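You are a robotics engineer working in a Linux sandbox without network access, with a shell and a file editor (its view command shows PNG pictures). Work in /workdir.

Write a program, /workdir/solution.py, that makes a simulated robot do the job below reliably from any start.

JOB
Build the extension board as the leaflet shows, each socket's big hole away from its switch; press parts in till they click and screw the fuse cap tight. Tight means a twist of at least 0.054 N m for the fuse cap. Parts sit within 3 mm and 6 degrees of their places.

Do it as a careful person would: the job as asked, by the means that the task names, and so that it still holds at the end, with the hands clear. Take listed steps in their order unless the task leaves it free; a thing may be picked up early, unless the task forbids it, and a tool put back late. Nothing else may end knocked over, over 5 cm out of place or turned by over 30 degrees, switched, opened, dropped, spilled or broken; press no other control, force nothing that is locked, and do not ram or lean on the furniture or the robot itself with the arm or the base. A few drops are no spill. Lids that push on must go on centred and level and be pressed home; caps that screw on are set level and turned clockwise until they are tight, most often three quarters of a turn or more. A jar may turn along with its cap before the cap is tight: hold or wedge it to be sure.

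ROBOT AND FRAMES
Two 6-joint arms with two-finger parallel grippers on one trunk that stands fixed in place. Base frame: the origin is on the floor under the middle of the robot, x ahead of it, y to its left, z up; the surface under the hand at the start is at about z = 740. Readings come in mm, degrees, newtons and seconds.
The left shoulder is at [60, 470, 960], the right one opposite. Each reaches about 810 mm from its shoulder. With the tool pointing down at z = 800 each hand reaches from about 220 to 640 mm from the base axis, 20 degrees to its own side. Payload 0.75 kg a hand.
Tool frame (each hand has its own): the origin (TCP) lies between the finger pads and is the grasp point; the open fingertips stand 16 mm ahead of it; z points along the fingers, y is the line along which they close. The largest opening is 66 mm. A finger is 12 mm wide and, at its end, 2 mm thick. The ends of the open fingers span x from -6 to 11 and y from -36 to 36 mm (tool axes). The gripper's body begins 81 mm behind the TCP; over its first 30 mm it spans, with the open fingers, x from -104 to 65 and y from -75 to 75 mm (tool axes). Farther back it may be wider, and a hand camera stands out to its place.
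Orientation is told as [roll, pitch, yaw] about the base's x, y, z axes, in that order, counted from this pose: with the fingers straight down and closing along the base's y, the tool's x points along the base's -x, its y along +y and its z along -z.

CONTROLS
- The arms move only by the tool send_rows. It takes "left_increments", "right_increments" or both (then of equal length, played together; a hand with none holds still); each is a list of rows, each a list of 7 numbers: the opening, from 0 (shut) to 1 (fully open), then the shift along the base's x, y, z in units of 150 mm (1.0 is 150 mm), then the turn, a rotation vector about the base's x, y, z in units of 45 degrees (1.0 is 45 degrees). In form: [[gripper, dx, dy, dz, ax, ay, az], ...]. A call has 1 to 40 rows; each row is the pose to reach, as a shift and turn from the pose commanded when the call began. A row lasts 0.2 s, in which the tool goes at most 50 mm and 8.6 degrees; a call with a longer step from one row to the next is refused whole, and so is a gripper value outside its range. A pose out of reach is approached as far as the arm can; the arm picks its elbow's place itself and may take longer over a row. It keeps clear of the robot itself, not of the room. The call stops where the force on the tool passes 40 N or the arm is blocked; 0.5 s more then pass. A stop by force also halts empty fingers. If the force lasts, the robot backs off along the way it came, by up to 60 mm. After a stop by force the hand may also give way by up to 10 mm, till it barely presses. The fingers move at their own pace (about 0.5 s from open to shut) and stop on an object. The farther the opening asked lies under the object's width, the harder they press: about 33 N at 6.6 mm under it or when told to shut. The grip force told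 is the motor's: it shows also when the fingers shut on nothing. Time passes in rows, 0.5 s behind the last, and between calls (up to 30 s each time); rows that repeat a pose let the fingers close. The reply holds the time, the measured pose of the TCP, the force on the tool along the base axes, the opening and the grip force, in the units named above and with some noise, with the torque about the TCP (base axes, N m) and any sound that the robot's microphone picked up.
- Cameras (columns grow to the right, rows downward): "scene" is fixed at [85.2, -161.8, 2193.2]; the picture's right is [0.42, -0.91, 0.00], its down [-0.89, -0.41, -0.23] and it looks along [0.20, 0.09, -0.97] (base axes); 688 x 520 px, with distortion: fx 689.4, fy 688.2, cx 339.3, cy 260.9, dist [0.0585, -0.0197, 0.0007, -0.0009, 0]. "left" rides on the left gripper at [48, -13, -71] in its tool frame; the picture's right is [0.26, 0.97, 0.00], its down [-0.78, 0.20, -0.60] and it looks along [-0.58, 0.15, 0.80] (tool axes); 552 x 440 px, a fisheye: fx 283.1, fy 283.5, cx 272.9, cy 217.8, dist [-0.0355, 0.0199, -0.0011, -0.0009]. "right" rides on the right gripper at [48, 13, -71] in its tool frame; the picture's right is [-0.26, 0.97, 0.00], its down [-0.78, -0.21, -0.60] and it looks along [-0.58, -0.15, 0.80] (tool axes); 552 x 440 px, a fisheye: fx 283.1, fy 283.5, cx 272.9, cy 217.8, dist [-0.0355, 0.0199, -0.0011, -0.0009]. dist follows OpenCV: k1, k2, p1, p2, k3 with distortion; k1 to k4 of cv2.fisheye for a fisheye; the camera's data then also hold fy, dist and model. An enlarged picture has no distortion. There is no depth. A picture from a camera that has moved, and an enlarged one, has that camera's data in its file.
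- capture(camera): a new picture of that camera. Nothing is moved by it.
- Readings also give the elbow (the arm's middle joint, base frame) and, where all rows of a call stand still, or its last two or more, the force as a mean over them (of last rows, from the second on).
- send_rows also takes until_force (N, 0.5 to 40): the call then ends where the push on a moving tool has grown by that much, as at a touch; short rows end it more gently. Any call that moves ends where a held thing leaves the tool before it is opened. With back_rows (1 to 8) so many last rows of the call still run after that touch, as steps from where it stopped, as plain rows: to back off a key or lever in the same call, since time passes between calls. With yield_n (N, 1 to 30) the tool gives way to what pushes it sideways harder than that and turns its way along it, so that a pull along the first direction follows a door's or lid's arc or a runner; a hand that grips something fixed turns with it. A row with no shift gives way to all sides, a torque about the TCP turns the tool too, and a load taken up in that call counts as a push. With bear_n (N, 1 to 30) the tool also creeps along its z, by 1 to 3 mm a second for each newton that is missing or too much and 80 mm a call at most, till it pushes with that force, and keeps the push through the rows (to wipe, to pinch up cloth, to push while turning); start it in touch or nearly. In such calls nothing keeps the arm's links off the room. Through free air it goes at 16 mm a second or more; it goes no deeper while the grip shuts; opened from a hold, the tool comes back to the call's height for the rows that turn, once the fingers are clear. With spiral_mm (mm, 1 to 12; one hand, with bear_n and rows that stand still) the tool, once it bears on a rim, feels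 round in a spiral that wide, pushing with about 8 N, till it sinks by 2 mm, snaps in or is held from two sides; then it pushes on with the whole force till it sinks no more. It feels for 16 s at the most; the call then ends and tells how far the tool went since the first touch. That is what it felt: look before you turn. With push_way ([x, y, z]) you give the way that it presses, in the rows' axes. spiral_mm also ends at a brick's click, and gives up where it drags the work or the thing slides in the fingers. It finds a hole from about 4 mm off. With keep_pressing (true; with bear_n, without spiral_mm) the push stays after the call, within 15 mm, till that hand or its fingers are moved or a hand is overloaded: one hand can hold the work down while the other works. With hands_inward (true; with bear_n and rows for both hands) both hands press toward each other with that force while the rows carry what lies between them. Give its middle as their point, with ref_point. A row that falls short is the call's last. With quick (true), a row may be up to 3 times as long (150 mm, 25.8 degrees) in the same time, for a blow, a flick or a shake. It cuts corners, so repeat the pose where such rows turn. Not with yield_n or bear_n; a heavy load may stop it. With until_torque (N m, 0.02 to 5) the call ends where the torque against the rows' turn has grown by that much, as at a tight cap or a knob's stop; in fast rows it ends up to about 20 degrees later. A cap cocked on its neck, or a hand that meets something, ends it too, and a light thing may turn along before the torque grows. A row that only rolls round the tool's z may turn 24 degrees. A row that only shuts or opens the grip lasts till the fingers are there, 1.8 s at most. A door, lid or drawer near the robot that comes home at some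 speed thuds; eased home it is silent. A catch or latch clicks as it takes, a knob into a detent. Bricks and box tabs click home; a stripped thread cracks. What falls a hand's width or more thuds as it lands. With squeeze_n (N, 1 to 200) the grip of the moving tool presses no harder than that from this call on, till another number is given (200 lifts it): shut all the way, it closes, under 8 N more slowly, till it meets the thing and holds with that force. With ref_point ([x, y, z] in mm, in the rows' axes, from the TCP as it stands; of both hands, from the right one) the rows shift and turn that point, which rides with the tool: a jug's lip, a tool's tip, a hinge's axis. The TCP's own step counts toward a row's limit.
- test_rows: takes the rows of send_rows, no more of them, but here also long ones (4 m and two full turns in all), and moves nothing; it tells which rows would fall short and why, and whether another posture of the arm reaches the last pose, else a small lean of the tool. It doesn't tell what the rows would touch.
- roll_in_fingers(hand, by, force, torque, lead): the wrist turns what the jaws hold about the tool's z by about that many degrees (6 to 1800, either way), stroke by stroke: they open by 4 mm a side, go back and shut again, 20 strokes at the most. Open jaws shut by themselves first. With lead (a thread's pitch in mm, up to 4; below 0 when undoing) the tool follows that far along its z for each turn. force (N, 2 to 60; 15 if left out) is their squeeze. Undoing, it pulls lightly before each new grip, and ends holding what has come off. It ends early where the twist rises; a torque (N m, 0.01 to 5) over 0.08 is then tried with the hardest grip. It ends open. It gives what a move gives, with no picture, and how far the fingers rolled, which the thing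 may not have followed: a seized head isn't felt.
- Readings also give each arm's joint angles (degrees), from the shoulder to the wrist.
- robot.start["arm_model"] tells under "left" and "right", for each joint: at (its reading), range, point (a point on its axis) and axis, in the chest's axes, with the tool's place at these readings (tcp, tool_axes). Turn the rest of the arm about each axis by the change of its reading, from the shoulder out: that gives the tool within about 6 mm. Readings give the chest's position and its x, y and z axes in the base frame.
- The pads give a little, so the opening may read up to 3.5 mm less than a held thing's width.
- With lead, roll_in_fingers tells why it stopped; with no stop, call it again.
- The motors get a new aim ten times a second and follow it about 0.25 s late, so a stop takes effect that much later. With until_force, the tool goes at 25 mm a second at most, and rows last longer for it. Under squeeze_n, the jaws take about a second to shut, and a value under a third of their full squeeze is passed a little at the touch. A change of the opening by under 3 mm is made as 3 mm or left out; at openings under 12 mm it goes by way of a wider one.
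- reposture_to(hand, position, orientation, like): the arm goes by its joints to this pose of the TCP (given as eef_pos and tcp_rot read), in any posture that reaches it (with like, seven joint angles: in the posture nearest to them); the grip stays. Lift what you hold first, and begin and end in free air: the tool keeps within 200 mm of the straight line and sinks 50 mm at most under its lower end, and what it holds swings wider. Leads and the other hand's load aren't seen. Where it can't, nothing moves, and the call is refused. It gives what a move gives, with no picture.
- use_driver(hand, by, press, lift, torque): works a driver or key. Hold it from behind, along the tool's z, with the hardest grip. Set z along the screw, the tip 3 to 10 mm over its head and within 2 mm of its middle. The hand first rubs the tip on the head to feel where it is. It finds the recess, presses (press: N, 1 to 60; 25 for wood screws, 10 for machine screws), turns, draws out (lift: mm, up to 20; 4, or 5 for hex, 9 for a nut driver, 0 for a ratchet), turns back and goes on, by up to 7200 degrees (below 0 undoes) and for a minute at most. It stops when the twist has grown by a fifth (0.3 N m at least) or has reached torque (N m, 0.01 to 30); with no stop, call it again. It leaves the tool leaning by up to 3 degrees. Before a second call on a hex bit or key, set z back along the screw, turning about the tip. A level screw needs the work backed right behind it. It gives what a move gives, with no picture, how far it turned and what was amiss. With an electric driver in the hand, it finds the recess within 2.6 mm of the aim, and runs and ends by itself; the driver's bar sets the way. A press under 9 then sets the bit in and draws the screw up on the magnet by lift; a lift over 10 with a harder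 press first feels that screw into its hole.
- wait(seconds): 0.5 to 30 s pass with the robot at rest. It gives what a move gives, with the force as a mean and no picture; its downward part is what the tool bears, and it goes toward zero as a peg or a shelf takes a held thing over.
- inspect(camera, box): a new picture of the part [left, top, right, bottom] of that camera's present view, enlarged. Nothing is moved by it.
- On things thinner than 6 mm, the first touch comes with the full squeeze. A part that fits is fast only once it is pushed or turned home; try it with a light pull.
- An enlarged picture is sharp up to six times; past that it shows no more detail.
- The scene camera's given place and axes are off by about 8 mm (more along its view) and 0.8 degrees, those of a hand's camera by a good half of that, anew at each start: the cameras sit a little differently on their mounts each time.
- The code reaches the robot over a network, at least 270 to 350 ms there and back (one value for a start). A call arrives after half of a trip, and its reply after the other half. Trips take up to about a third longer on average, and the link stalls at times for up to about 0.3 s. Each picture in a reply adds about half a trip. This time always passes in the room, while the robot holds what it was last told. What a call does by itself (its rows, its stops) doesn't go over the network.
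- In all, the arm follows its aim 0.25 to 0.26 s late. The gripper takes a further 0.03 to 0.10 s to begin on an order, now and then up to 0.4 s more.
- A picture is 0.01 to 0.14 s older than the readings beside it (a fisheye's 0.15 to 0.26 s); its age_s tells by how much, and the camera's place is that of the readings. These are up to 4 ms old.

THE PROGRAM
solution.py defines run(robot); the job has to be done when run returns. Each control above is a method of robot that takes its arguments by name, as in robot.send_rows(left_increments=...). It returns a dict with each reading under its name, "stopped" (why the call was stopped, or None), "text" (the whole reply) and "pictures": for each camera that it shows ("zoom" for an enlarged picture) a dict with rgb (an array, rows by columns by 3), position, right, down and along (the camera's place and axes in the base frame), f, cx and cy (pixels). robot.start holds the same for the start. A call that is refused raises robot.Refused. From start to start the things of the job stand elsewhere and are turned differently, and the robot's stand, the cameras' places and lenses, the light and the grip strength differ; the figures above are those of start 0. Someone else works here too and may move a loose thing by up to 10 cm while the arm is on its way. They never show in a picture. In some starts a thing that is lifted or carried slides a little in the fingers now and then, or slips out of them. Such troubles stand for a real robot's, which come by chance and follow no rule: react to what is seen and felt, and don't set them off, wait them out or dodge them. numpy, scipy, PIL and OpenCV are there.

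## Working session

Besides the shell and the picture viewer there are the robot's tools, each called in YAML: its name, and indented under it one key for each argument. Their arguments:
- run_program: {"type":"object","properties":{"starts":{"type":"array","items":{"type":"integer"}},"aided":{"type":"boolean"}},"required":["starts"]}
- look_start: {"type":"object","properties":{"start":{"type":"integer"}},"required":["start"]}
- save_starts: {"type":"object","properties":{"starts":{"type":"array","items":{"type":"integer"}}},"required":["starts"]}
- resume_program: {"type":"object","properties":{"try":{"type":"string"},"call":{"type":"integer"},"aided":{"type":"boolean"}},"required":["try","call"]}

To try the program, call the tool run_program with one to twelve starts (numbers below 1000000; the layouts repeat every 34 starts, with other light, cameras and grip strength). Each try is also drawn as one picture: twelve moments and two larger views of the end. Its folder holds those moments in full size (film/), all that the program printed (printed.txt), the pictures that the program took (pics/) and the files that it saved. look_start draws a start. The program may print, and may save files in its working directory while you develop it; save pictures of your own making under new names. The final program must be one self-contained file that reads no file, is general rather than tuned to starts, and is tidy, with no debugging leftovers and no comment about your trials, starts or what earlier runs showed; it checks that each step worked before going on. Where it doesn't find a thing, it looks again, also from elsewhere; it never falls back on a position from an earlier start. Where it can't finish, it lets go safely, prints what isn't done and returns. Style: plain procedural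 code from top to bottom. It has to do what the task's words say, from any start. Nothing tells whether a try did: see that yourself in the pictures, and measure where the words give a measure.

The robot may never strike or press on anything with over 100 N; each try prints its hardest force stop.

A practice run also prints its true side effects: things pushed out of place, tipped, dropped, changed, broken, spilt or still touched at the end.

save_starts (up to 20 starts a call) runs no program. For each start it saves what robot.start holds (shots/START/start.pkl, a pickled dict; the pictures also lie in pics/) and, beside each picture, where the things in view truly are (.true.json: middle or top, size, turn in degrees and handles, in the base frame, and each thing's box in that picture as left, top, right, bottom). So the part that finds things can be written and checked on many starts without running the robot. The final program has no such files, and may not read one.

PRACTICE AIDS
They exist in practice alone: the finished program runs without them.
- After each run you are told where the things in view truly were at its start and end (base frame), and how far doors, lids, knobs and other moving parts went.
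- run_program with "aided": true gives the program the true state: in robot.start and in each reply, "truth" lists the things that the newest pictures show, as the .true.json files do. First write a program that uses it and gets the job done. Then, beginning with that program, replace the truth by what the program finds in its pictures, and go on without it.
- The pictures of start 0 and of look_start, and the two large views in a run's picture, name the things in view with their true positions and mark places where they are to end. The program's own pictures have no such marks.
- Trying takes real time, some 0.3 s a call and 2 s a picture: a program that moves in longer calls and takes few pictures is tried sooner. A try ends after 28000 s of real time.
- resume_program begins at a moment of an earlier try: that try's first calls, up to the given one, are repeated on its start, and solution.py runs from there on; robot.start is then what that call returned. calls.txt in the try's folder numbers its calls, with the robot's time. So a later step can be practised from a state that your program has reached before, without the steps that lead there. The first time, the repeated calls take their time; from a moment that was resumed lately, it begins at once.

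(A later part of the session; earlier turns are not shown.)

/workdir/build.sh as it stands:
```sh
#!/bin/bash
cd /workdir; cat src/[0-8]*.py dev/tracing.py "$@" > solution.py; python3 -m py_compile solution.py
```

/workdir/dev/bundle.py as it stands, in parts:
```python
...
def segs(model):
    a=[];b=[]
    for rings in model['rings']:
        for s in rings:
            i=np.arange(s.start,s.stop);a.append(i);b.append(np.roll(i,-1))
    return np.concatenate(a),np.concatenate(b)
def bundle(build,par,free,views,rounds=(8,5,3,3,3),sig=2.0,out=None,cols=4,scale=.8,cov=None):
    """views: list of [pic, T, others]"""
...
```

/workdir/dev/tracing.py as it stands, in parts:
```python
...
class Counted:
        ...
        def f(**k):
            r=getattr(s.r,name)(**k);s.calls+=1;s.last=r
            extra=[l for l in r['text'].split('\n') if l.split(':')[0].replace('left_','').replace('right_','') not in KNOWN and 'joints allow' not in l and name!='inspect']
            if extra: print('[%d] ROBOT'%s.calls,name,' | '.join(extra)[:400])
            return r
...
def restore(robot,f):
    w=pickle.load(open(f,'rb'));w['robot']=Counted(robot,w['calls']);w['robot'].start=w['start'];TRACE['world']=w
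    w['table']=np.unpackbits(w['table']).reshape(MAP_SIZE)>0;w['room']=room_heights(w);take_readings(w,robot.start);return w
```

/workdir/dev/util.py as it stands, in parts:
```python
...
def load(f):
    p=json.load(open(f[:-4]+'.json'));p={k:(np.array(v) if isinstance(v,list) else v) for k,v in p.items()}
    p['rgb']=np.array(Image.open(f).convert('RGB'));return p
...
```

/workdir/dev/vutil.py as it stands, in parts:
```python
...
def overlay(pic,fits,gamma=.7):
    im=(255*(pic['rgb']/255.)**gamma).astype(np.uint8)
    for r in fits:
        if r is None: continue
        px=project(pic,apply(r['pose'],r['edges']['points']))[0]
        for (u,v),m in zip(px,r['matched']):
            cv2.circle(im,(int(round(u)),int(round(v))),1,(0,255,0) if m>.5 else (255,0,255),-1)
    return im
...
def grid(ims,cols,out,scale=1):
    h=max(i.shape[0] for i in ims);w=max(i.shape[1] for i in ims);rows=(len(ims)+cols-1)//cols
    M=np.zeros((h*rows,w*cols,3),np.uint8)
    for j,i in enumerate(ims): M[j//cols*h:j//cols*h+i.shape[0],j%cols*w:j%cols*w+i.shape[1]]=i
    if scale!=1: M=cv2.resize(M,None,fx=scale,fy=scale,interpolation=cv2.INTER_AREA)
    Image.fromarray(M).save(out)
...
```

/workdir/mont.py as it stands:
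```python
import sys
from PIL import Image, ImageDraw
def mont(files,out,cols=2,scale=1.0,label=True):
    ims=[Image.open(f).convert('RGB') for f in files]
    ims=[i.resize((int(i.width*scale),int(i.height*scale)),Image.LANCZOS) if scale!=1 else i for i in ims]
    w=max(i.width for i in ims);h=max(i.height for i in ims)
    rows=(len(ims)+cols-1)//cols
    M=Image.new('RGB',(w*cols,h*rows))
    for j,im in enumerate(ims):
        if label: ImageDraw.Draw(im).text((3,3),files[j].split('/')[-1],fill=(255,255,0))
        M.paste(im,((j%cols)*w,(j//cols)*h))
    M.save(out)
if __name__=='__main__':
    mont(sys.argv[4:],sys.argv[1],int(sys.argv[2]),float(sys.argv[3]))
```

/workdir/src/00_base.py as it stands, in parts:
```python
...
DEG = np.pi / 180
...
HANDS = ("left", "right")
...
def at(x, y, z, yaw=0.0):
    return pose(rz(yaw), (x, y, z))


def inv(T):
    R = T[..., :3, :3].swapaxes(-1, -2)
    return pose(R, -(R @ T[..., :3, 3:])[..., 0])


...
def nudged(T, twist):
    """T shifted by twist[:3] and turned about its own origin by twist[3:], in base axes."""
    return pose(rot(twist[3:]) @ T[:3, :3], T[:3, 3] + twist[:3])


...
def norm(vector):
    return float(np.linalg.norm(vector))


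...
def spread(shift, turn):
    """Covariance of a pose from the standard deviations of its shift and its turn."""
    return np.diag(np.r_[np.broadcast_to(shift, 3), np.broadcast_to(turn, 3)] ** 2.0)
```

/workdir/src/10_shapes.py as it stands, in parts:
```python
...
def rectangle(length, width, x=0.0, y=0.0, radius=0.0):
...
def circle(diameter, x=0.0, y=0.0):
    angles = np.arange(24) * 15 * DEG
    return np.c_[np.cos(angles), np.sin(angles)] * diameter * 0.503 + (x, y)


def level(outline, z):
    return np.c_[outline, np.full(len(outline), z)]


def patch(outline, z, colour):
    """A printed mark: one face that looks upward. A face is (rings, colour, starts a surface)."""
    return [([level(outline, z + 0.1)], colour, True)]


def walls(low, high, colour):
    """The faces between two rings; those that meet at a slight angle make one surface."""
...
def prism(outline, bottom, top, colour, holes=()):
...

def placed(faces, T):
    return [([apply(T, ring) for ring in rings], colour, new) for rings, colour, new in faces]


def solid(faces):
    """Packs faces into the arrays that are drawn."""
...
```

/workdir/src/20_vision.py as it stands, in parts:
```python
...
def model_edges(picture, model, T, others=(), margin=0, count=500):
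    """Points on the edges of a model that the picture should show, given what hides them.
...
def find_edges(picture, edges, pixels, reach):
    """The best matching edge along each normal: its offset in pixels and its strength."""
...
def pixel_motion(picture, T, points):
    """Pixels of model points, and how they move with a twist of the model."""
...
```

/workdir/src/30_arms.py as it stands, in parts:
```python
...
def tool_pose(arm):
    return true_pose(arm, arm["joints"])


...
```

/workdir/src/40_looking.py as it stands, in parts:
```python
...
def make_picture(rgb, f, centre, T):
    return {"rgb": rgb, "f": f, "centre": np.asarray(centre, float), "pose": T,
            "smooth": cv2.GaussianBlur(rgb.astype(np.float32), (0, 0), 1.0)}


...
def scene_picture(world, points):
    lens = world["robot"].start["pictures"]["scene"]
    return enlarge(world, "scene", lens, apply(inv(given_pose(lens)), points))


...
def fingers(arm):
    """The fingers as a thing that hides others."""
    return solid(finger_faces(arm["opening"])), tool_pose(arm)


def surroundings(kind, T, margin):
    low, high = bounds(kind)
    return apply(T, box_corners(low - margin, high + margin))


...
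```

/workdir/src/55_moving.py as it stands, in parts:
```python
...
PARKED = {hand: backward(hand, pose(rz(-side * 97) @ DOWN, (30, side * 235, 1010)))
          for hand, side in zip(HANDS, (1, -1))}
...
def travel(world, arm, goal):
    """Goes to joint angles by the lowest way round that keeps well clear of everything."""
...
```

View /workdir/v/a.png

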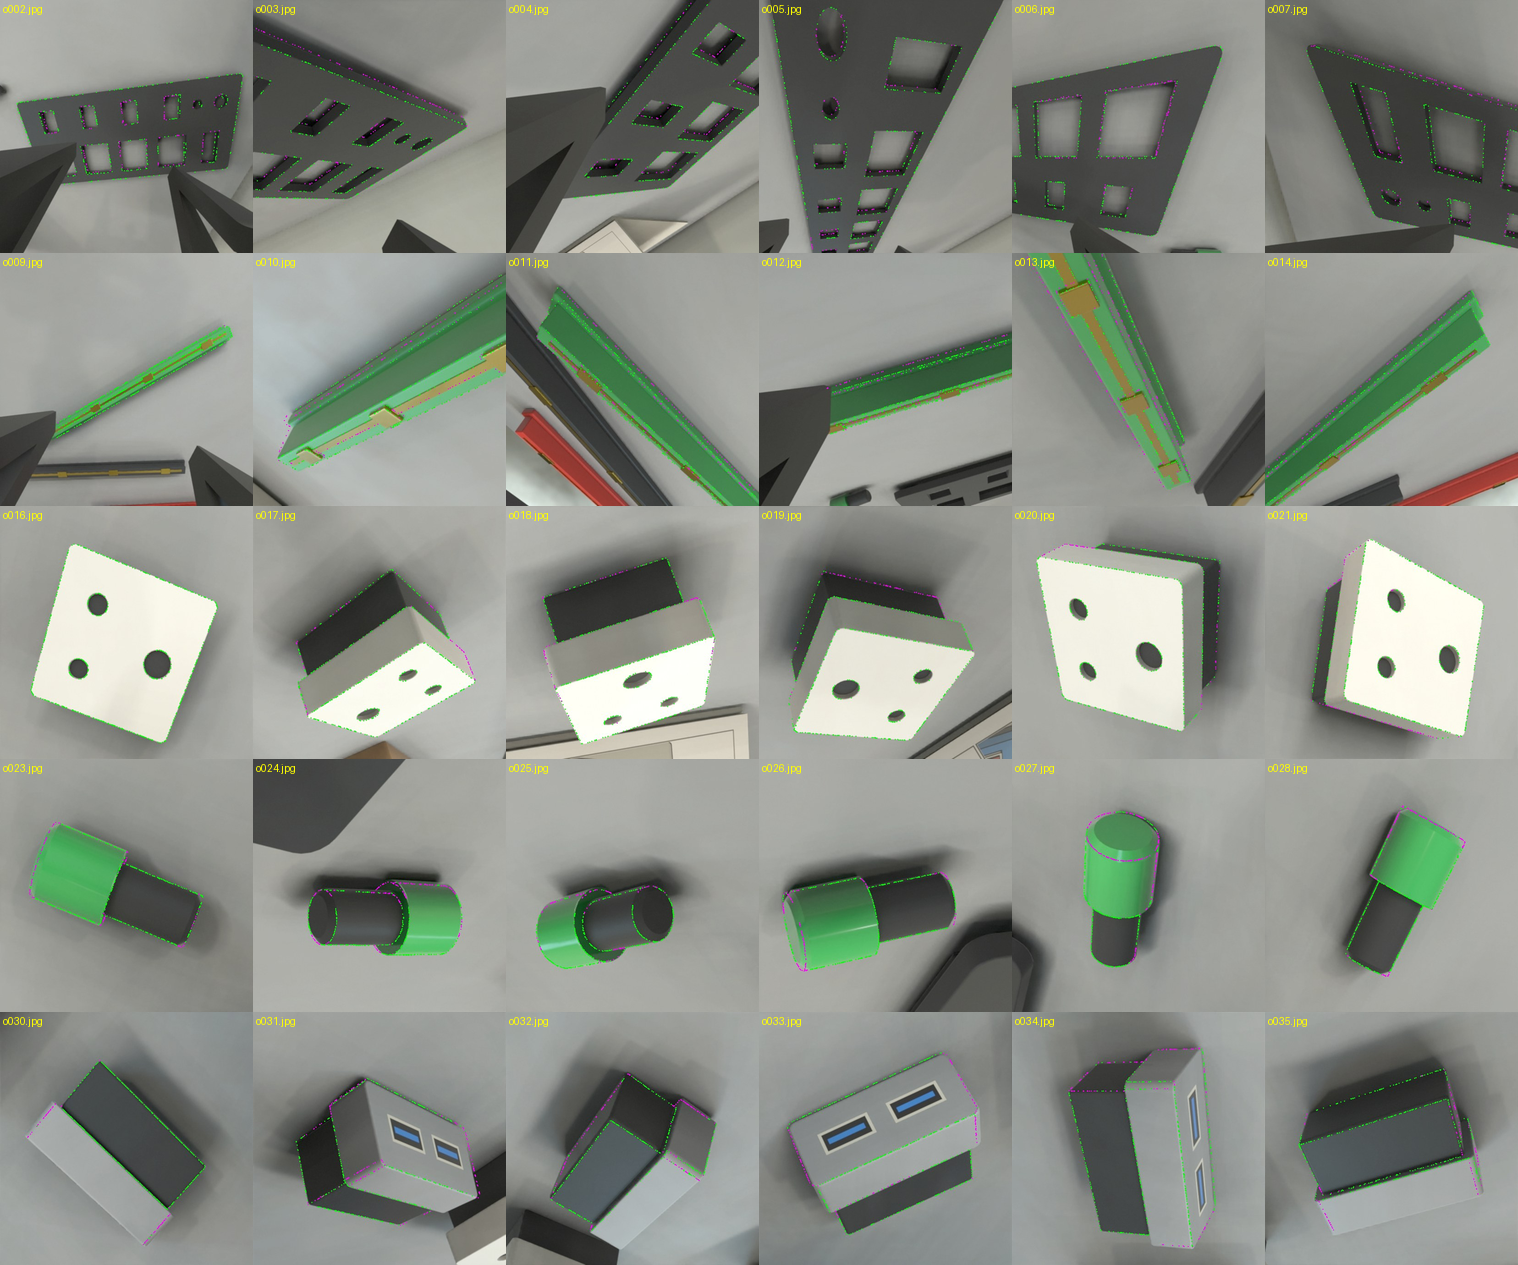

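```bash
cd /workdir && python3 mont.py v/a.png 6 0.46 runs/015_start0/o0{37,38,39,40,41,42,44,45,46,47,48,49,51,52,53,54,55,56,58,59,60,61,62,63,65,66,67,68,69,70,72,73,74,75,76,77}.jpg
```

```text
(no output)
```

View /workdir/v/a.png

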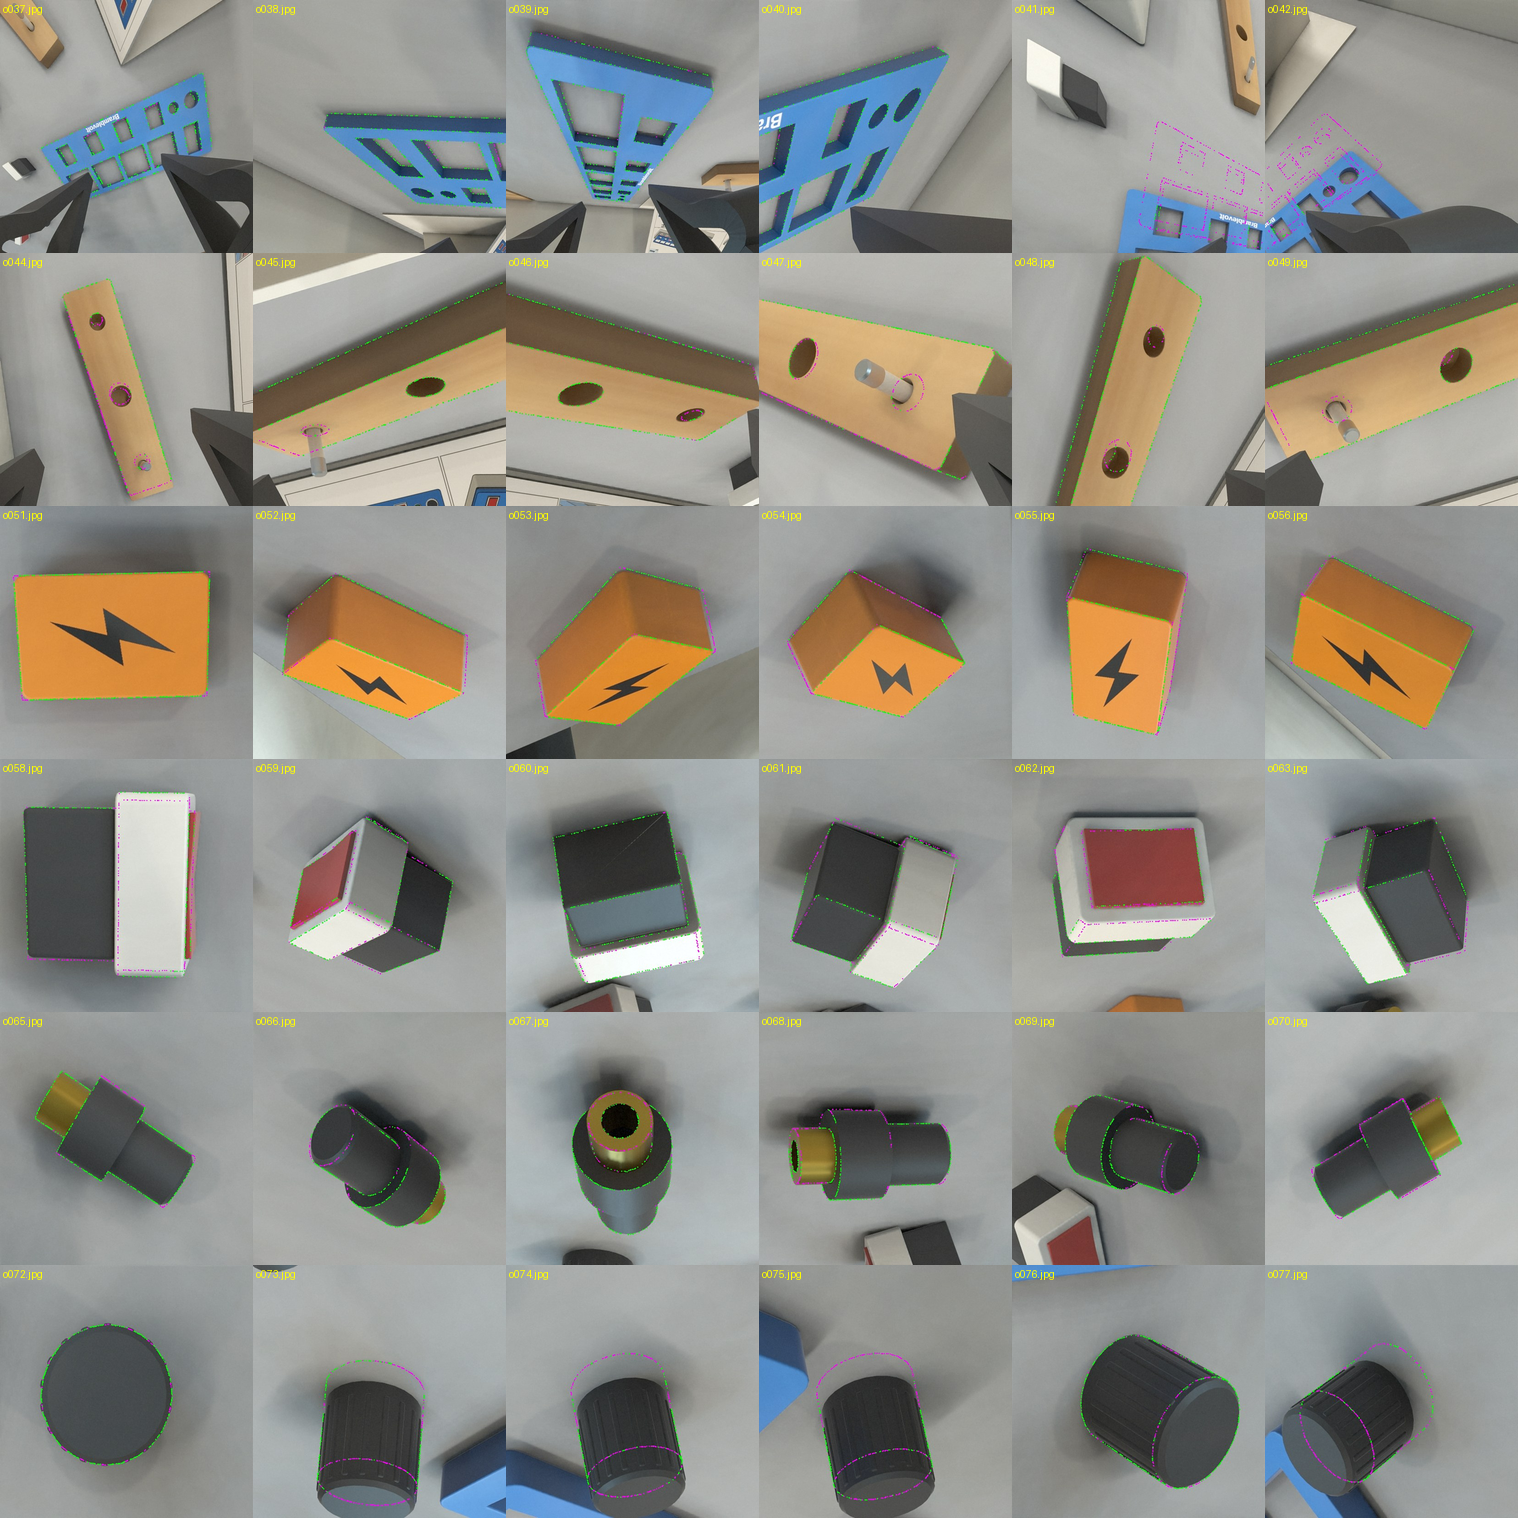

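```bash
cd /workdir && cat > dev/e11.py <<'EOF'
def run(robot):
    world=restore(robot,'/workdir/runs/013_start0/ck_cal.pkl')
    for h in HANDS: travel(world,world['arms'][h],PARKED[h])
    seen={}
    for t in world['things']:
        if t['kind'] in('holder','cap','block','cover','lamp'):
            scene_picture(world,surroundings(t['kind'],t['pose'],10))
            for x in world['robot'].last.get('truth',[]): seen[x['name']]=x
    for x in seen.values(): print({k:v for k,v in x.items() if k!='box'})
EOF
./build.sh dev/e11.py
```

```text
(no output)
```

resume_program:
  try: "013_start0"
  call: 62
  aided: true

```text
start 0: the program ran to its end; ended at 218 s after 7 calls; force stops 0; side effects: none; picture: runs/016_start0/film.png
truly, at the start (base frame, mm): board shell middle [438.0, 24.0, 757.0], turned -91.0 degrees; earth rail middle [377.0, 322.0, 748.0], turned -67.0 degrees; neutral rail middle [305.0, 364.0, 748.0], turned 87.0 degrees; live rail middle [247.0, 272.0, 748.0], turned 89.0 degrees; surge guard middle [242.0, -253.0, 748.0], turned 26.0 degrees; grid frame middle [564.0, 444.0, 746.0], turned -69.0 degrees; socket module middle [594.0, 174.0, 754.0], turned 115.0 degrees; switch module middle [458.0, -195.0, 751.0], turned 3.0 degrees; socket module middle [311.0, 103.0, 754.0], turned -75.0 degrees; switch module middle [285.0, -402.0, 751.0], turned 12.0 degrees; socket module middle [333.0, 35.0, 754.0], turned 176.0 degrees; switch module middle [342.0, -306.0, 751.0], turned 134.0 degrees; socket module middle [325.0, -158.0, 754.0], turned 103.0 degrees; switch module middle [387.0, -382.0, 751.0], turned -23.0 degrees; charging module middle [303.0, -91.0, 751.0], turned -168.0 degrees; pilot lamp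 middle [556.0, 267.0, 747.0], turned 33.0 degrees
truly, at the end (base frame, mm): board shell middle [438.0, 24.0, 757.0], turned -91.0 degrees; earth rail middle [377.0, 322.0, 748.0], turned -67.0 degrees; neutral rail middle [305.0, 364.0, 748.0], turned 87.0 degrees; live rail middle [247.0, 272.0, 748.0], turned 89.0 degrees; cartridge fuse middle [596.0, -76.0, 760.0], turned -77.0 degrees; surge guard middle [242.0, -253.0, 748.0], turned 26.0 degrees; grid frame middle [564.0, 444.0, 746.0], turned -69.0 degrees; socket module middle [594.0, 174.0, 754.0], turned 115.0 degrees; switch module middle [458.0, -195.0, 751.0], turned 3.0 degrees; socket module middle [311.0, 103.0, 754.0], turned -75.0 degrees; switch module middle [285.0, -402.0, 751.0], turned 12.0 degrees; socket module middle [333.0, 35.0, 754.0], turned 176.0 degrees; switch module middle [342.0, -306.0, 751.0], turned 134.0 degrees; socket module middle [325.0, -158.0, 754.0], turned 103.0 degrees; switch module middle [387.0, -382.0, 751.0], turned -23.0 degrees; charging module middle [303.0, -91.0, 751.0], turned -168.0 degrees
{'name': 'board shell', 'centre': [438.0, 24.0, 757.0], 'size': [268.0, 112.0, 34.0], 'yaw': -91.0, 'tilt': 0, 'foot_top_z': [740.0, 774.0]}
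{'name': 'earth rail', 'centre': [377.0, 322.0, 748.0], 'size': [200.0, 12.0, 16.0], 'yaw': -67.0, 'tilt': 0, 'foot_top_z': [740.0, 756.0]}
{'name': 'neutral rail', 'centre': [305.0, 364.0, 748.0], 'size': [200.0, 12.0, 16.0], 'yaw': 87.0, 'tilt': 0, 'foot_top_z': [740.0, 756.0]}
{'name': 'live rail', 'centre': [247.0, 272.0, 748.0], 'size': [200.0, 12.0, 16.0], 'yaw': 89.0, 'tilt': 0, 'foot_top_z': [740.0, 756.0]}
{'name': 'cartridge fuse', 'centre': [596.0, -76.0, 760.0], 'size': [6.0, 6.0, 32.0], 'yaw': -77.0, 'tilt': 0, 'foot_top_z': [744.0, 776.0]}
{'name': 'surge guard', 'centre': [242.0, -253.0, 748.0], 'size': [24.0, 40.0, 16.0], 'yaw': 26.0, 'tilt': 0, 'foot_top_z': [740.0, 756.0]}
{'name': 'grid frame', 'centre': [564.0, 444.0, 746.0], 'size': [268.0, 112.0, 11.0], 'yaw': -69.0, 'tilt': 0, 'foot_top_z': [740.0, 751.0]}
{'name': 'socket module', 'centre': [325.0, -158.0, 754.0], 'size': [44.0, 45.0, 28.0], 'yaw': 103.0, 'tilt': 0, 'foot_top_z': [740.0, 768.0]}
{'name': 'switch module', 'centre': [387.0, -382.0, 751.0], 'size': [22.0, 30.0, 28.0], 'yaw': -23.0, 'tilt': 82, 'foot_top_z': [738.0, 763.0]}
{'name': 'charging module', 'centre': [303.0, -91.0, 751.0], 'size': [22.0, 45.0, 28.0], 'yaw': -168.0, 'tilt': 82, 'foot_top_z': [738.0, 763.0]}
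```

```bash
cd /workdir && python3 - <<'EOF'
s=open('src/10_shapes.py').read()
s=s.replace('''def placed(''','''def lathe(profile, x=0.0, y=0.0):
    """A round part from (diameter, height, colour of the face that ends there), going up its outside."""
    rings = [level(circle(diameter, x, y), z) for diameter, z, _ in profile]
    faces = [([rings[0][::-1]], profile[0][2], True), ([rings[-1]], profile[-1][2], True)]
    for low, high, (diameter, z, colour) in zip(rings, rings[1:], profile[1:]):
        if low[0, 2] == z:
            faces.append(([low, high[::-1]] if low[0, 0] > high[0, 0] else [high[::-1], low], colour, True))
        else:
            faces += walls(low, high, colour)
    return faces


def placed(''')
open('src/10_shapes.py','w').write(s)
EOF
cat > dev/bundle2.py <<'EOF'
exec(open('dev/bundle.py').read())
def loadp(run,n):
    p=pickle.load(open(f'{run}/p{n:03d}.pkl','rb'));q=make_picture(cv2.imdecode(p['jpg'],1),p['f'],p['centre'],p['pose']);q.update({k:p[k] for k in('fits','arms','things','tag')})
    p=q;arm=min(p['arms'].values(),key=lambda a:norm(tool_pose(a)[:3,3]-p['pose'][:3,3]));p['arm']=arm;return p
def joint(build,par,free,pics,T,rounds=(14,10,8,6,4,3,3),sig=1.5,C=spread(.6,.25),out=None,others=None):
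    par=dict(par);p0=dict(par);n=len(free);N=n+6+6*len(pics);E=np.zeros((len(pics),6));Ci=np.linalg.inv(C)
    for reach in rounds:
      for rep in range(2):
        m=solid(build(par));a,b=segs(m);V=m['points'];dV=[]
        for k in free:
            q=dict(par);q[k]+=0.01;dV.append((solid(build(q))['points']-V)/0.01)
        dV=np.array(dV);H=np.eye(N)*1e-3;g=np.zeros(N);H[:n,:n]+=np.eye(n)/sig**2;g[:n]=[(p0[k]-par[k])/sig**2 for k in free];fits=[]
        for i,pic in enumerate(pics):
            Ti=nudged(T,E[i]);e=model_edges(pic,m,Ti,[fingers(pic['arm'])],count=1200);X=e['points']
            d=V[b]-V[a];t=np.clip(np.einsum('nsk,sk->ns',X[:,None]-V[a],d)/((d*d).sum(1)+1e-9),0,1)
            dist=np.linalg.norm(V[a]+t[...,None]*d-X[:,None],axis=2);s=dist.argmin(1);t=t[np.arange(len(s)),s]
            X=V[a[s]]+t[:,None]*d[s]
            px,mo=pixel_motion(pic,Ti,X);off,st,seen=find_edges(pic,e,px,reach)
            J=np.einsum('nk,nkj->nj',e['normals'],mo)
            dX=dV[:,a[s]]*(1-t)[:,None]+dV[:,b[s]]*t[:,None]
            A=np.zeros((len(J),N));A[:,:n]=np.einsum('nj,pnj->np',J[:,:3],dX@Ti[:3,:3].T);A[:,n:n+6]=J;sl=slice(n+6+6*i,n+12+6*i);A[:,sl]=J
            w=st*np.maximum(1-(off/(reach+.5))**2,0)**2*.3/reach
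            H+=A.T@(A*w[:,None]);g+=A.T@(w*off);H[sl,sl]+=Ci;g[sl]-=Ci@E[i]
            fits.append({'pose':Ti,'edges':e,'matched':(np.abs(off)<1.6)*np.minimum(st/.35,1)})
        x=np.linalg.solve(H,g)
        for k,v in zip(free,x): par[k]+=v
        T=nudged(T,x[n:n+6]);E+=x[n+6:].reshape(-1,6)
    sd=np.sqrt(np.diag(np.linalg.inv(H)))
    print(' '.join(f'{k}={par[k]:.2f}({s:.2f})' for k,s in zip(free,sd)))
    print('  scores',np.round([f['matched'].mean() for f in fits],2),'z',round(T[2,3],1),'tilt',round(np.arccos(min(T[2,2],1))/DEG,1),'E',E.std(0))
    return par,[overlay(p,[f]) for p,f in zip(pics,fits)]
EOF
cat > dev/b1.py <<'EOF'
exec(open('dev/bundle2.py').read())
R='runs/015_start0';IM=[]
def go(name,first,build,par,fixed=(),T=None,sel=range(6),**k):
    pics=[loadp(R,first+i) for i in sel];print(name)
    p,ims=joint(build,par,[k for k in par if k not in fixed],pics,pics[0]['fits'][0] if T is None else T(pics[0]['fits'][0]),**k);IM.extend(ims);return p
which=sys.argv[1]
if which=='a':
  go('rail',9,lambda p:prism(rectangle(p['L'],p['W'],radius=.8),0,p['h0'],'green')+prism(rectangle(p['l'],p['w'],radius=.8),p['h0'],p['h1'],'green')+patch(rectangle(p['sl'],p['sw']),p['h1'],'brass')+sum([prism(rectangle(p['tl'],p['tw'],(k-1.5)*p['sp']),p['h1'],16,'brass') for k in range(4)],[]),
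   dict(L=200,W=12,h0=2.5,l=196,w=8.3,h1=15,sl=188,sw=2,tl=9,tw=5.7,sp=52),('L',),rounds=(6,6,4,3,3))
  go('socket',16,lambda p:prism(rectangle(p['bx'],p['by']),0,p['h'],'dark')+prism(rectangle(p['hx'],p['hy'],radius=p['r']),p['h'],p['t'],'white')+patch(circle(p['d1'],0,p['y1']),p['t'],'black')+patch(circle(p['d2'],p['x2'],p['y2']),p['t'],'black')+patch(circle(p['d2'],-p['x2'],p['y2']),p['t'],'black'),
   dict(bx=36,by=40,h=16,hx=44,hy=45,r=2.1,t=28,d1=8.3,y1=11.8,d2=5.9,x2=9.5,y2=-10.4),('hx',))
  go('lamp',23,lambda p:lathe([(p['d0'],0,'dark'),(p['d1'],p['c'],'dark'),(p['d1'],p['h'],'dark'),(p['d2'],p['h'],'green'),(p['d2'],p['h2'],'green'),(p['d3'],p['t'],'green')]),
   dict(d0=8.6,c=.7,d1=10,h=16,d2=14,h2=28,d3=11,t=30),('t',))
if which=='b':
  go('charger',30,lambda p:prism(rectangle(p['bx'],p['by']),0,p['h'],'dark')+prism(rectangle(p['hx'],p['hy'],radius=p['r']),p['h'],p['t'],'grey')+patch(rectangle(p['ux'],p['uy'],0,p['y']),p['t'],'black')+patch(rectangle(p['ux'],p['uy'],0,-p['y']),p['t'],'black'),
   dict(bx=18,by=40,h=16,hx=22,hy=45,r=2.1,t=28,ux=5,uy=12,y=10),('hy',))
  go('surge',51,lambda p:prism(rectangle(p['x'],p['y'],radius=p['r']),0,p['t'],'orange'),dict(x=24,y=40,r=2.1,t=16),('y',))
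  go('switch',58,lambda p:prism(rectangle(p['bx'],p['by']),0,p['h'],'dark')+prism(rectangle(p['hx'],p['hy'],radius=p['r']),p['h'],p['t'],'white')+prism(rectangle(p['rx'],p['ry']),p['t'],p['t2'],'rocker'),
   dict(bx=18,by=24,h=16,hx=22,hy=30,r=2.1,t=27.5,rx=15.4,ry=23.5,t2=28.5),('hy',),rounds=(20,16,14,10,8,6,4,3,3))
  go('holder',65,lambda p:lathe([(p['d0'],0,'dark'),(p['d1'],p['c'],'dark'),(p['d1'],p['h'],'dark'),(p['d2'],p['h'],'dark'),(p['d2'],p['h2'],'dark'),(p['d3'],p['h2'],'dark'),(p['d3'],p['t'],'brass')])+patch(circle(p['b']),p['t'],'black'),
   dict(d0=12.4,c=.8,d1=14,h=16,d2=20,h2=28,d3=12,t=36,b=7))
  go('cap',72,lambda p:lathe([(p['d0'],0,'dark'),(p['d0'],p['h'],'dark'),(p['d1'],p['t'],'dark')]),dict(d0=22,h=21,d1=20,t=22),T=lambda T:at(T[0,3],T[1,3],740),rounds=(30,20,16,14,10,8,6,4,3,3))
grid(IM,6,f'v/{which}.png',.46)
EOF
python3 dev/b1.py a & python3 dev/b1.py b > /tmp/b.txt; wait; cat /tmp/b.txt
```

```text
rail
W=11.79(0.10) h0=3.46(0.06) l=196.07(0.22) w=8.88(0.05) h1=16.22(0.07) sl=188.02(0.59) sw=2.26(0.08) tl=8.97(1.48) tw=5.67(1.07) sp=51.69(1.40)
  scores [0.91 0.19 0.22 0.75 0.48 0.7 ] z 739.9 tilt 0.4 E [0.39 0.26 0.44 0.28 0.23 0.32]
socket
charger
bx=18.27(0.08) by=39.45(0.06) h=15.62(0.03) hx=22.13(0.06) r=0.73(0.03) t=27.56(0.06) ux=5.41(0.06) uy=12.11(0.08) y=9.52(0.04)
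  scores [0.95 0.78 0.64 0.81 0.86 0.65] z 749.0 tilt 82.6 E [0.41 0.42 0.55 0.22 0.51 0.26]
surge
x=23.90(0.02) r=1.26(0.03) t=15.93(0.03)
  scores [1.   0.94 0.99 0.95 0.78 0.93] z 740.1 tilt 0.4 E [0.21 0.41 0.3  0.07 0.1  0.06]
switch
bx=17.83(0.04) by=24.87(0.04) h=15.81(0.03) hx=21.69(0.04) r=0.10(0.02) t=27.92(0.04) rx=15.99(0.05) ry=23.99(0.07) t2=28.95(0.05)
  scores [0.79 0.77 0.86 0.57 0.82 0.66] z 749.1 tilt 82.8 E [0.74 0.54 0.2  0.33 0.52 0.14]
holder
d0=11.50(0.06) c=1.17(0.05) d1=13.85(0.04) h=16.07(0.04) d2=19.45(0.04) h2=28.19(0.06) d3=12.25(0.04) t=36.20(0.07) b=7.00(0.05)
  scores [0.89 0.77 0.74 0.76 0.85 0.82] z 750.3 tilt 90.0 E [0.33 0.71 0.23 0.09 0.1  0.11]
cap
d0=22.54(0.04) h=19.23(0.13) d1=22.06(0.05) t=22.39(0.05)
  scores [0.54 0.87 0.78 0.81 0.86 0.82] z 741.1 tilt 0.1 E [0.23 0.6  0.35 0.22 0.31 0.07]Traceback (most recent call last):
  File "/workdir/dev/b1.py", line 10, in <module>
    go('socket',16,lambda p:prism(rectangle(p['bx'],p['by']),0,p['h'],'dark')+prism(rectangle(p['hx'],p['hy'],radius=p['r']),p['h'],p['t'],'white')+patch(circle(p['d1'],0,p['y1']),p['t'],'black')+patch(circle(p['d2'],p['x2'],p['y2']),p['t'],'black')+patch(circle(p['d2'],-p['x2'],p['y2']),p['t'],'black'),
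    ~~^^^^^^^^^^^^^^^^^^^^^^^^^^^^^^^^^^^^^^^^^^^^^^^^^^^^^^^^^^^^^^^^^^^^^^^^^^^^^^^^^^^^^^^^^^^^^^^^^^^^^^^^^^^^^^^^^^^^^^^^^^^^^^^^^^^^^^^^^^^^^^^^^^^^^^^^^^^^^^^^^^^^^^^^^^^^^^^^^^^^^^^^^^^^^^^^^^^^^^^^^^^^^^^^^^^^^^^^^^^^^^^^^^^^^^^^^^^^^^^^^^^^^^^^^^^^^^^^^^^^^^^^^^^^^^^^^^^^^^^^^^^^^^^^^^^^^^^^^^^
     dict(bx=36,by=40,h=16,hx=44,hy=45,r=2.1,t=28,d1=8.3,y1=11.8,d2=5.9,x2=9.5,y2=-10.4),('hx',))
     ^^^^^^^^^^^^^^^^^^^^^^^^^^^^^^^^^^^^^^^^^^^^^^^^^^^^^^^^^^^^^^^^^^^^^^^^^^^^^^^^^^^^^^^^^^^^
  File "/workdir/dev/b1.py", line 5, in go
    p,ims=joint(build,par,[k for k in par if k not in fixed],pics,pics[0]['fits'][0] if T is None else T(pics[0]['fits'][0]),**k);IM.extend(ims);return p
          ~~~~~^^^^^^^^^^^^^^^^^^^^^^^^^^^^^^^^^^^^^^^^^^^^^^^^^^^^^^^^^^^^^^^^^^^^^^^^^^^^^^^^^^^^^^^^^^^^^^^^^^^^^^^^^^^^^^^^^^
  File "<string>", line 11, in joint
ValueError: operands could not be broadcast together with shapes (192,3) (144,3) 
```

```bash
cd /workdir; ls; ls src dev; wc -l src/*; cat build.sh
```

```text
__pycache__
build.sh
dev
mont.py
pics
runs
shots
solution.py
src
src_old
start0
v
dev:
a1.pkl
a1.py
a2.py
a3.py
a4.py
a5.py
a6.py
a7.py
a8.py
an1.py
b1.py
bundle.py
bundle2.py
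e1.py
e10.py
e11.py
e2.py
e3.py
e4.py
e5.py
e6.py
e7.py
e8.py
e9.py
g1.py
g2.py
g3.py
handeye.pkl
kin0.py
r1.py
t1.py
t10.py
t2.py
t3.py
t4.py
t5.py
t6.py
t7.py
t8.py
t9.py
tracing.py
util.py
vutil.py
world0.pkl
world1.pkl
world11.pkl
world14.pkl
world17.pkl
world24.pkl
world25.pkl
world31.pkl
world32.pkl
world4.pkl
world8.pkl
world9.pkl

src:
00_base.py
10_shapes.py
15_parts.py
20_vision.py
30_arms.py
40_looking.py
45_finding.py
50_clearance.py
55_moving.py
60_calibrating.py
65_planning.py
70_surveying.py
75_handling.py
80_inserting.py
  119 src/00_base.py
   86 src/10_shapes.py
   86 src/15_parts.py
  241 src/20_vision.py
  135 src/30_arms.py
   90 src/40_looking.py
  206 src/45_finding.py
   88 src/50_clearance.py
  114 src/55_moving.py
   70 src/60_calibrating.py
  135 src/65_planning.py
   22 src/70_surveying.py
   93 src/75_handling.py
   33 src/80_inserting.py
 1518 total
#!/bin/bash
cd /workdir; cat src/[0-8]*.py dev/tracing.py "$@" > solution.py; python3 -m py_compile solution.py
```

```bash
cd /workdir; cat src/00_base.py src/10_shapes.py src/15_parts.py
```

```text
"""Builds the extension board with two arms.

Every part is found by fitting a small solid model to enlarged pictures. The scene camera
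gives the map of the table; the hand cameras guide each grasp and each insertion.
Lengths are in mm, angles in degrees, and poses are 4 x 4 matrices in the base frame.
"""
import cv2
import numpy as np
from scipy.spatial.transform import Rotation

cv2.setNumThreads(1)

DEG = np.pi / 180
TABLE = 740.0
HANDS = ("left", "right")
UP = np.array([0.0, 0.0, 1.0])


# ---------------------------------------------------------------- poses

def rot(vector):
    """Rotation matrix of a rotation vector in degrees."""
    return cv2.Rodrigues(np.asarray(vector, float) * DEG)[0]


def rotvec(R):
    return Rotation.from_matrix(R).as_rotvec() / DEG


def turn(axis, angle):
    """Rotation about one axis. Like the functions below it, it also takes whole arrays."""
    angle = np.asarray(angle) * DEG
    R = np.zeros((*angle.shape, 3, 3))
    i, j = (axis + 1) % 3, (axis + 2) % 3
    R[..., axis, axis] = 1
    R[..., i, i] = R[..., j, j] = np.cos(angle)
    R[..., j, i] = np.sin(angle)
    R[..., i, j] = -R[..., j, i]
    return R


def rx(angle):
    return turn(0, angle)


def ry(angle):
    return turn(1, angle)


def rz(angle):
    return turn(2, angle)


def pose(R=np.eye(3), p=(0, 0, 0)):
    T = np.zeros((*np.broadcast_shapes(R.shape[:-2], np.shape(p)[:-1]), 4, 4))
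    T[..., :3, :3], T[..., :3, 3], T[..., 3, 3] = R, p, 1
    return T


def at(x, y, z, yaw=0.0):
    return pose(rz(yaw), (x, y, z))


def inv(T):
    R = T[..., :3, :3].swapaxes(-1, -2)
    return pose(R, -(R @ T[..., :3, 3:])[..., 0])


def apply(T, points):
    return np.asarray(points, float) @ T[..., :3, :3].swapaxes(-1, -2) + (T[:, None, :3, 3] if T.ndim > 2 else T[:3, 3])


def shifted(T, shift):
    return pose(T[..., :3, :3], T[..., :3, 3] + shift)


def raised(T, height):
    return shifted(T, np.multiply.outer(height, UP))


def nudged(T, twist):
    """T shifted by twist[:3] and turned about its own origin by twist[3:], in base axes."""
    return pose(rot(twist[3:]) @ T[:3, :3], T[:3, 3] + twist[:3])


def twist_to(A, B):
    """The twist that nudges A onto B."""
    return np.r_[B[:3, 3] - A[:3, 3], rotvec(B[:3, :3] @ A[:3, :3].T)]


def norm(vector):
    return float(np.linalg.norm(vector))


def angle_between(a, b):
    return np.arctan2(norm(np.cross(a, b)), np.dot(a, b)) / DEG


def wrap(angle):
    return (angle + 180) % 360 - 180


def heading(vector):
    vector = np.asarray(vector)
    return np.arctan2(vector[..., 1], vector[..., 0]) / DEG


def lever(offset):
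    """Carries a twist about one point over to a point that lies at this offset from it."""
    L = np.eye(6)
    L[:3, 3:] = np.cross(np.eye(3), offset).T * DEG
    return L


def spread(shift, turn):
    """Covariance of a pose from the standard deviations of its shift and its turn."""
    return np.diag(np.r_[np.broadcast_to(shift, 3), np.broadcast_to(turn, 3)] ** 2.0)


# ---------------------------------------------------------------- solid models

NEAR = 12.0
COLOURS = {name: np.array(rgb, float) for name, rgb in {
    "table": (125, 125, 123), "white": (210, 205, 195), "ivory": (185, 181, 168), "floor": (150, 146, 134),
    "clip": (165, 160, 147), "grey": (130, 130, 131), "dark": (45, 46, 46), "black": (28, 28, 28),
    "steel": (170, 168, 165), "red": (175, 45, 36), "rocker": (155, 48, 42), "green": (52, 140, 65),
    "blue": (58, 110, 180), "orange": (195, 108, 38), "brass": (120, 92, 28), "wood": (150, 112, 68)}.items()}
OPPONENT = np.array([[0.58, 1.0, 0.6], [0.58, -1.0, 0.6], [0.58, 0.0, -1.2]], np.float32)


def rectangle(length, width, x=0.0, y=0.0, radius=0.0):
    corners = []
    for k, (sx, sy) in enumerate(((1, 1), (-1, 1), (-1, -1), (1, -1))):
        for angle in np.linspace(0, 90, 4 if radius > 2 else 2) if radius else (0,):
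            corners.append((x + sx * (length / 2 - radius) + radius * np.cos((90 * k + angle) * DEG),
                            y + sy * (width / 2 - radius) + radius * np.sin((90 * k + angle) * DEG)))
    return np.array(corners)


def circle(diameter, x=0.0, y=0.0):
    angles = np.arange(24) * 15 * DEG
    return np.c_[np.cos(angles), np.sin(angles)] * diameter * 0.503 + (x, y)


def level(outline, z):
    return np.c_[outline, np.full(len(outline), z)]


def patch(outline, z, colour):
    """A printed mark: one face that looks upward. A face is (rings, colour, starts a surface)."""
    return [([level(outline, z + 0.1)], colour, True)]


def walls(low, high, colour):
    """The faces between two rings; those that meet at a slight angle make one surface."""
    faces = []
    for k in range(len(low)):
        j = (k + 1) % len(low)
        corner = angle_between(low[k] - low[k - 1], low[j] - low[k]) > 35
        faces.append(([np.array([low[k], low[j], high[j], high[k]])], colour, corner or k == 0))
    return faces


def prism(outline, bottom, top, colour, holes=()):
    rings = [outline] + [hole[::-1] for hole in holes]
    faces = [([level(ring, top) for ring in rings], colour, True),
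             ([level(ring[::-1], bottom) for ring in rings], colour, True)]
    for ring in rings:
        faces += walls(level(ring, bottom), level(ring, top), colour)
    return faces


def lathe(profile, x=0.0, y=0.0):
    """A round part from (diameter, height, colour of the face that ends there), going up its outside."""
    rings = [level(circle(diameter, x, y), z) for diameter, z, _ in profile]
    faces = [([rings[0][::-1]], profile[0][2], True), ([rings[-1]], profile[-1][2], True)]
    for low, high, (diameter, z, colour) in zip(rings, rings[1:], profile[1:]):
        if low[0, 2] == z:
            faces.append(([low, high[::-1]] if low[0, 0] > high[0, 0] else [high[::-1], low], colour, True))
        else:
            faces += walls(low, high, colour)
    return faces


def placed(faces, T):
    return [([apply(T, ring) for ring in rings], colour, new) for rings, colour, new in faces]


def solid(faces):
    """Packs faces into the arrays that are drawn."""
    points, slices, normals, count = [], [], [], 0
    for rings, _, _ in faces:
        normal = np.cross(rings[0], np.roll(rings[0], -1, 0)).sum(0)
        normals.append(normal / norm(normal))
        slices.append([])
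        for ring in rings:
            slices[-1].append(slice(count, count + len(ring)))
            points.append(ring)
            count += len(ring)
    return {"points": np.vstack(points), "rings": slices, "normals": np.array(normals),
            "starts": np.array([rings[0].start for rings in slices]),
            "colours": np.array([COLOURS[colour] for _, colour, _ in faces]),
            "surfaces": np.cumsum([new for _, _, new in faces]) - 1}


# ---------------------------------------------------------------- the parts
# The board's frame has its origin under the middle of the shell, x along its length away from the
# surge guard and y toward the sockets. Each part's frame has its origin under its middle.

COLUMNS = (-56, -4, 48, 100)
RAIL_PLACES = {"live rail": (-27, "red"), "neutral rail": (0, "dark"), "earth rail": (27, "green")}


def shell_faces():
    faces = prism(rectangle(268, 112, radius=4.8), 0, 34, "ivory", [rectangle(260.3, 104.3)])
    faces += prism(rectangle(260.8, 104.8), 0.5, 6, "floor")
    for y, colour in RAIL_PLACES.values():
        faces += patch(rectangle(168, 12, 20, y), 6, colour)
        for end in (1, -1):
            faces += prism(rectangle(3, 18.5, 20 + end * 102, y), 6, 13, "clip")
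            for side in (1, -1):
                faces += prism(rectangle(14, 2.8, 20 + end * 93.7, y + side * 8), 6, 13, "clip")
    faces += prism(rectangle(30.7, 46.5, -108), 6, 12, "clip", [rectangle(25, 41, -108)])
    return faces + patch(rectangle(22, 36, -108), 6, "orange")


def rail_faces(colour):
    faces = prism(rectangle(200, 12), 0, 2.5, colour) + prism(rectangle(196, 8.3), 2.5, 15, colour)
    faces += patch(rectangle(188, 2), 15, "brass")
    for k in range(4):
        faces += prism(rectangle(9, 5.7, (k - 1.5) * 52), 15, 16, "brass")
    return faces


def plate_holes(socket, switch, charger, holder, lamp):
    holes = [rectangle(*charger, -106, 24), circle(holder, -113, -30), circle(lamp, -86, -30)]
    for x in COLUMNS:
        holes += [rectangle(*socket, x, 24), rectangle(*switch, x, -30)]
    return holes


def module_faces(body, head, colour, top=28):
    return prism(rectangle(*body), 0, 16, "dark") + prism(rectangle(*head, radius=1.2), 16, top, colour)


def block_faces():
    return prism(rectangle(153, 36, radius=1.5), 0, 16, "wood",
                 [circle(11.6, -54), circle(15.6, 0), circle(8.3, 54)])


# Sections of a finger in the tool's frame: z, its span in x, and its span outward from the pad.
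FINGER = np.array([(16, -2.2, 7.8, 0, 1.7), (-14, -13.4, 13.5, 3.1, 15.6), (-35, -30, 26, 4, 25),
                   (-80, -33, 28, 4, 30)])


def finger_faces(opening):
    """The two fingers in the tool's frame, a little larger than they are."""
    faces = []
    for side in (1, -1):
        rings = []
        for z, x0, x1, y0, y1 in FINGER + (1, -1.2, 1.2, -0.8, 1):
            low, high = sorted((side * (opening / 2 + y0), side * (opening / 2 + y1)))
            rings.append(np.array([(x1, high, z), (x0, high, z), (x0, low, z), (x1, low, z)]))
        faces += [([rings[0]], "black", True)]
        for end, root in zip(rings, rings[1:]):
            faces += walls(root, end, "black")
    return faces


FACES = {
    "shell": shell_faces(),
    **{name: rail_faces(colour) for name, (_, colour) in RAIL_PLACES.items()},
    "surge guard": prism(rectangle(24, 40), 0, 16, "orange"),
    "frame": prism(rectangle(268, 112, radius=4.5), 4, 11, "dark",
                   plate_holes((37, 41), (19, 26), (19, 41), 15, 11)),
    "charger": module_faces((18, 40), (22, 45), "grey"),
    "socket": module_faces((36, 40), (44, 45), "white") + patch(circle(8.3, 0, 11.8), 28, "black")
    + patch(circle(5.9, 9.5, -10.4), 28, "black") + patch(circle(5.9, -9.5, -10.4), 28, "black"),
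    "switch": module_faces((18, 25), (22, 30), "white", 27.5) + prism(rectangle(15.4, 24.3), 27.5, 28.5, "rocker"),
    "holder": prism(circle(14), 0, 16, "dark") + prism(circle(20), 16, 28, "dark")
    + prism(circle(12), 28, 36, "brass") + patch(circle(7), 36, "black"),
    "lamp": prism(circle(10), 0, 16, "dark") + prism(circle(14), 16, 30, "green"),
    "cover": prism(rectangle(268, 112, radius=4.8), 0, 10, "blue",
                   plate_holes((45.4, 46.4), (23.4, 31.4), (23.4, 46.4), 21, 15)),
    "fuse": prism(circle(6), 0, 32, "steel"),
    "cap": prism(circle(23.5), 0, 23.7, "dark"),
    "block": block_faces(),
}
MODELS = {name: solid(faces) for name, faces in FACES.items()}
```

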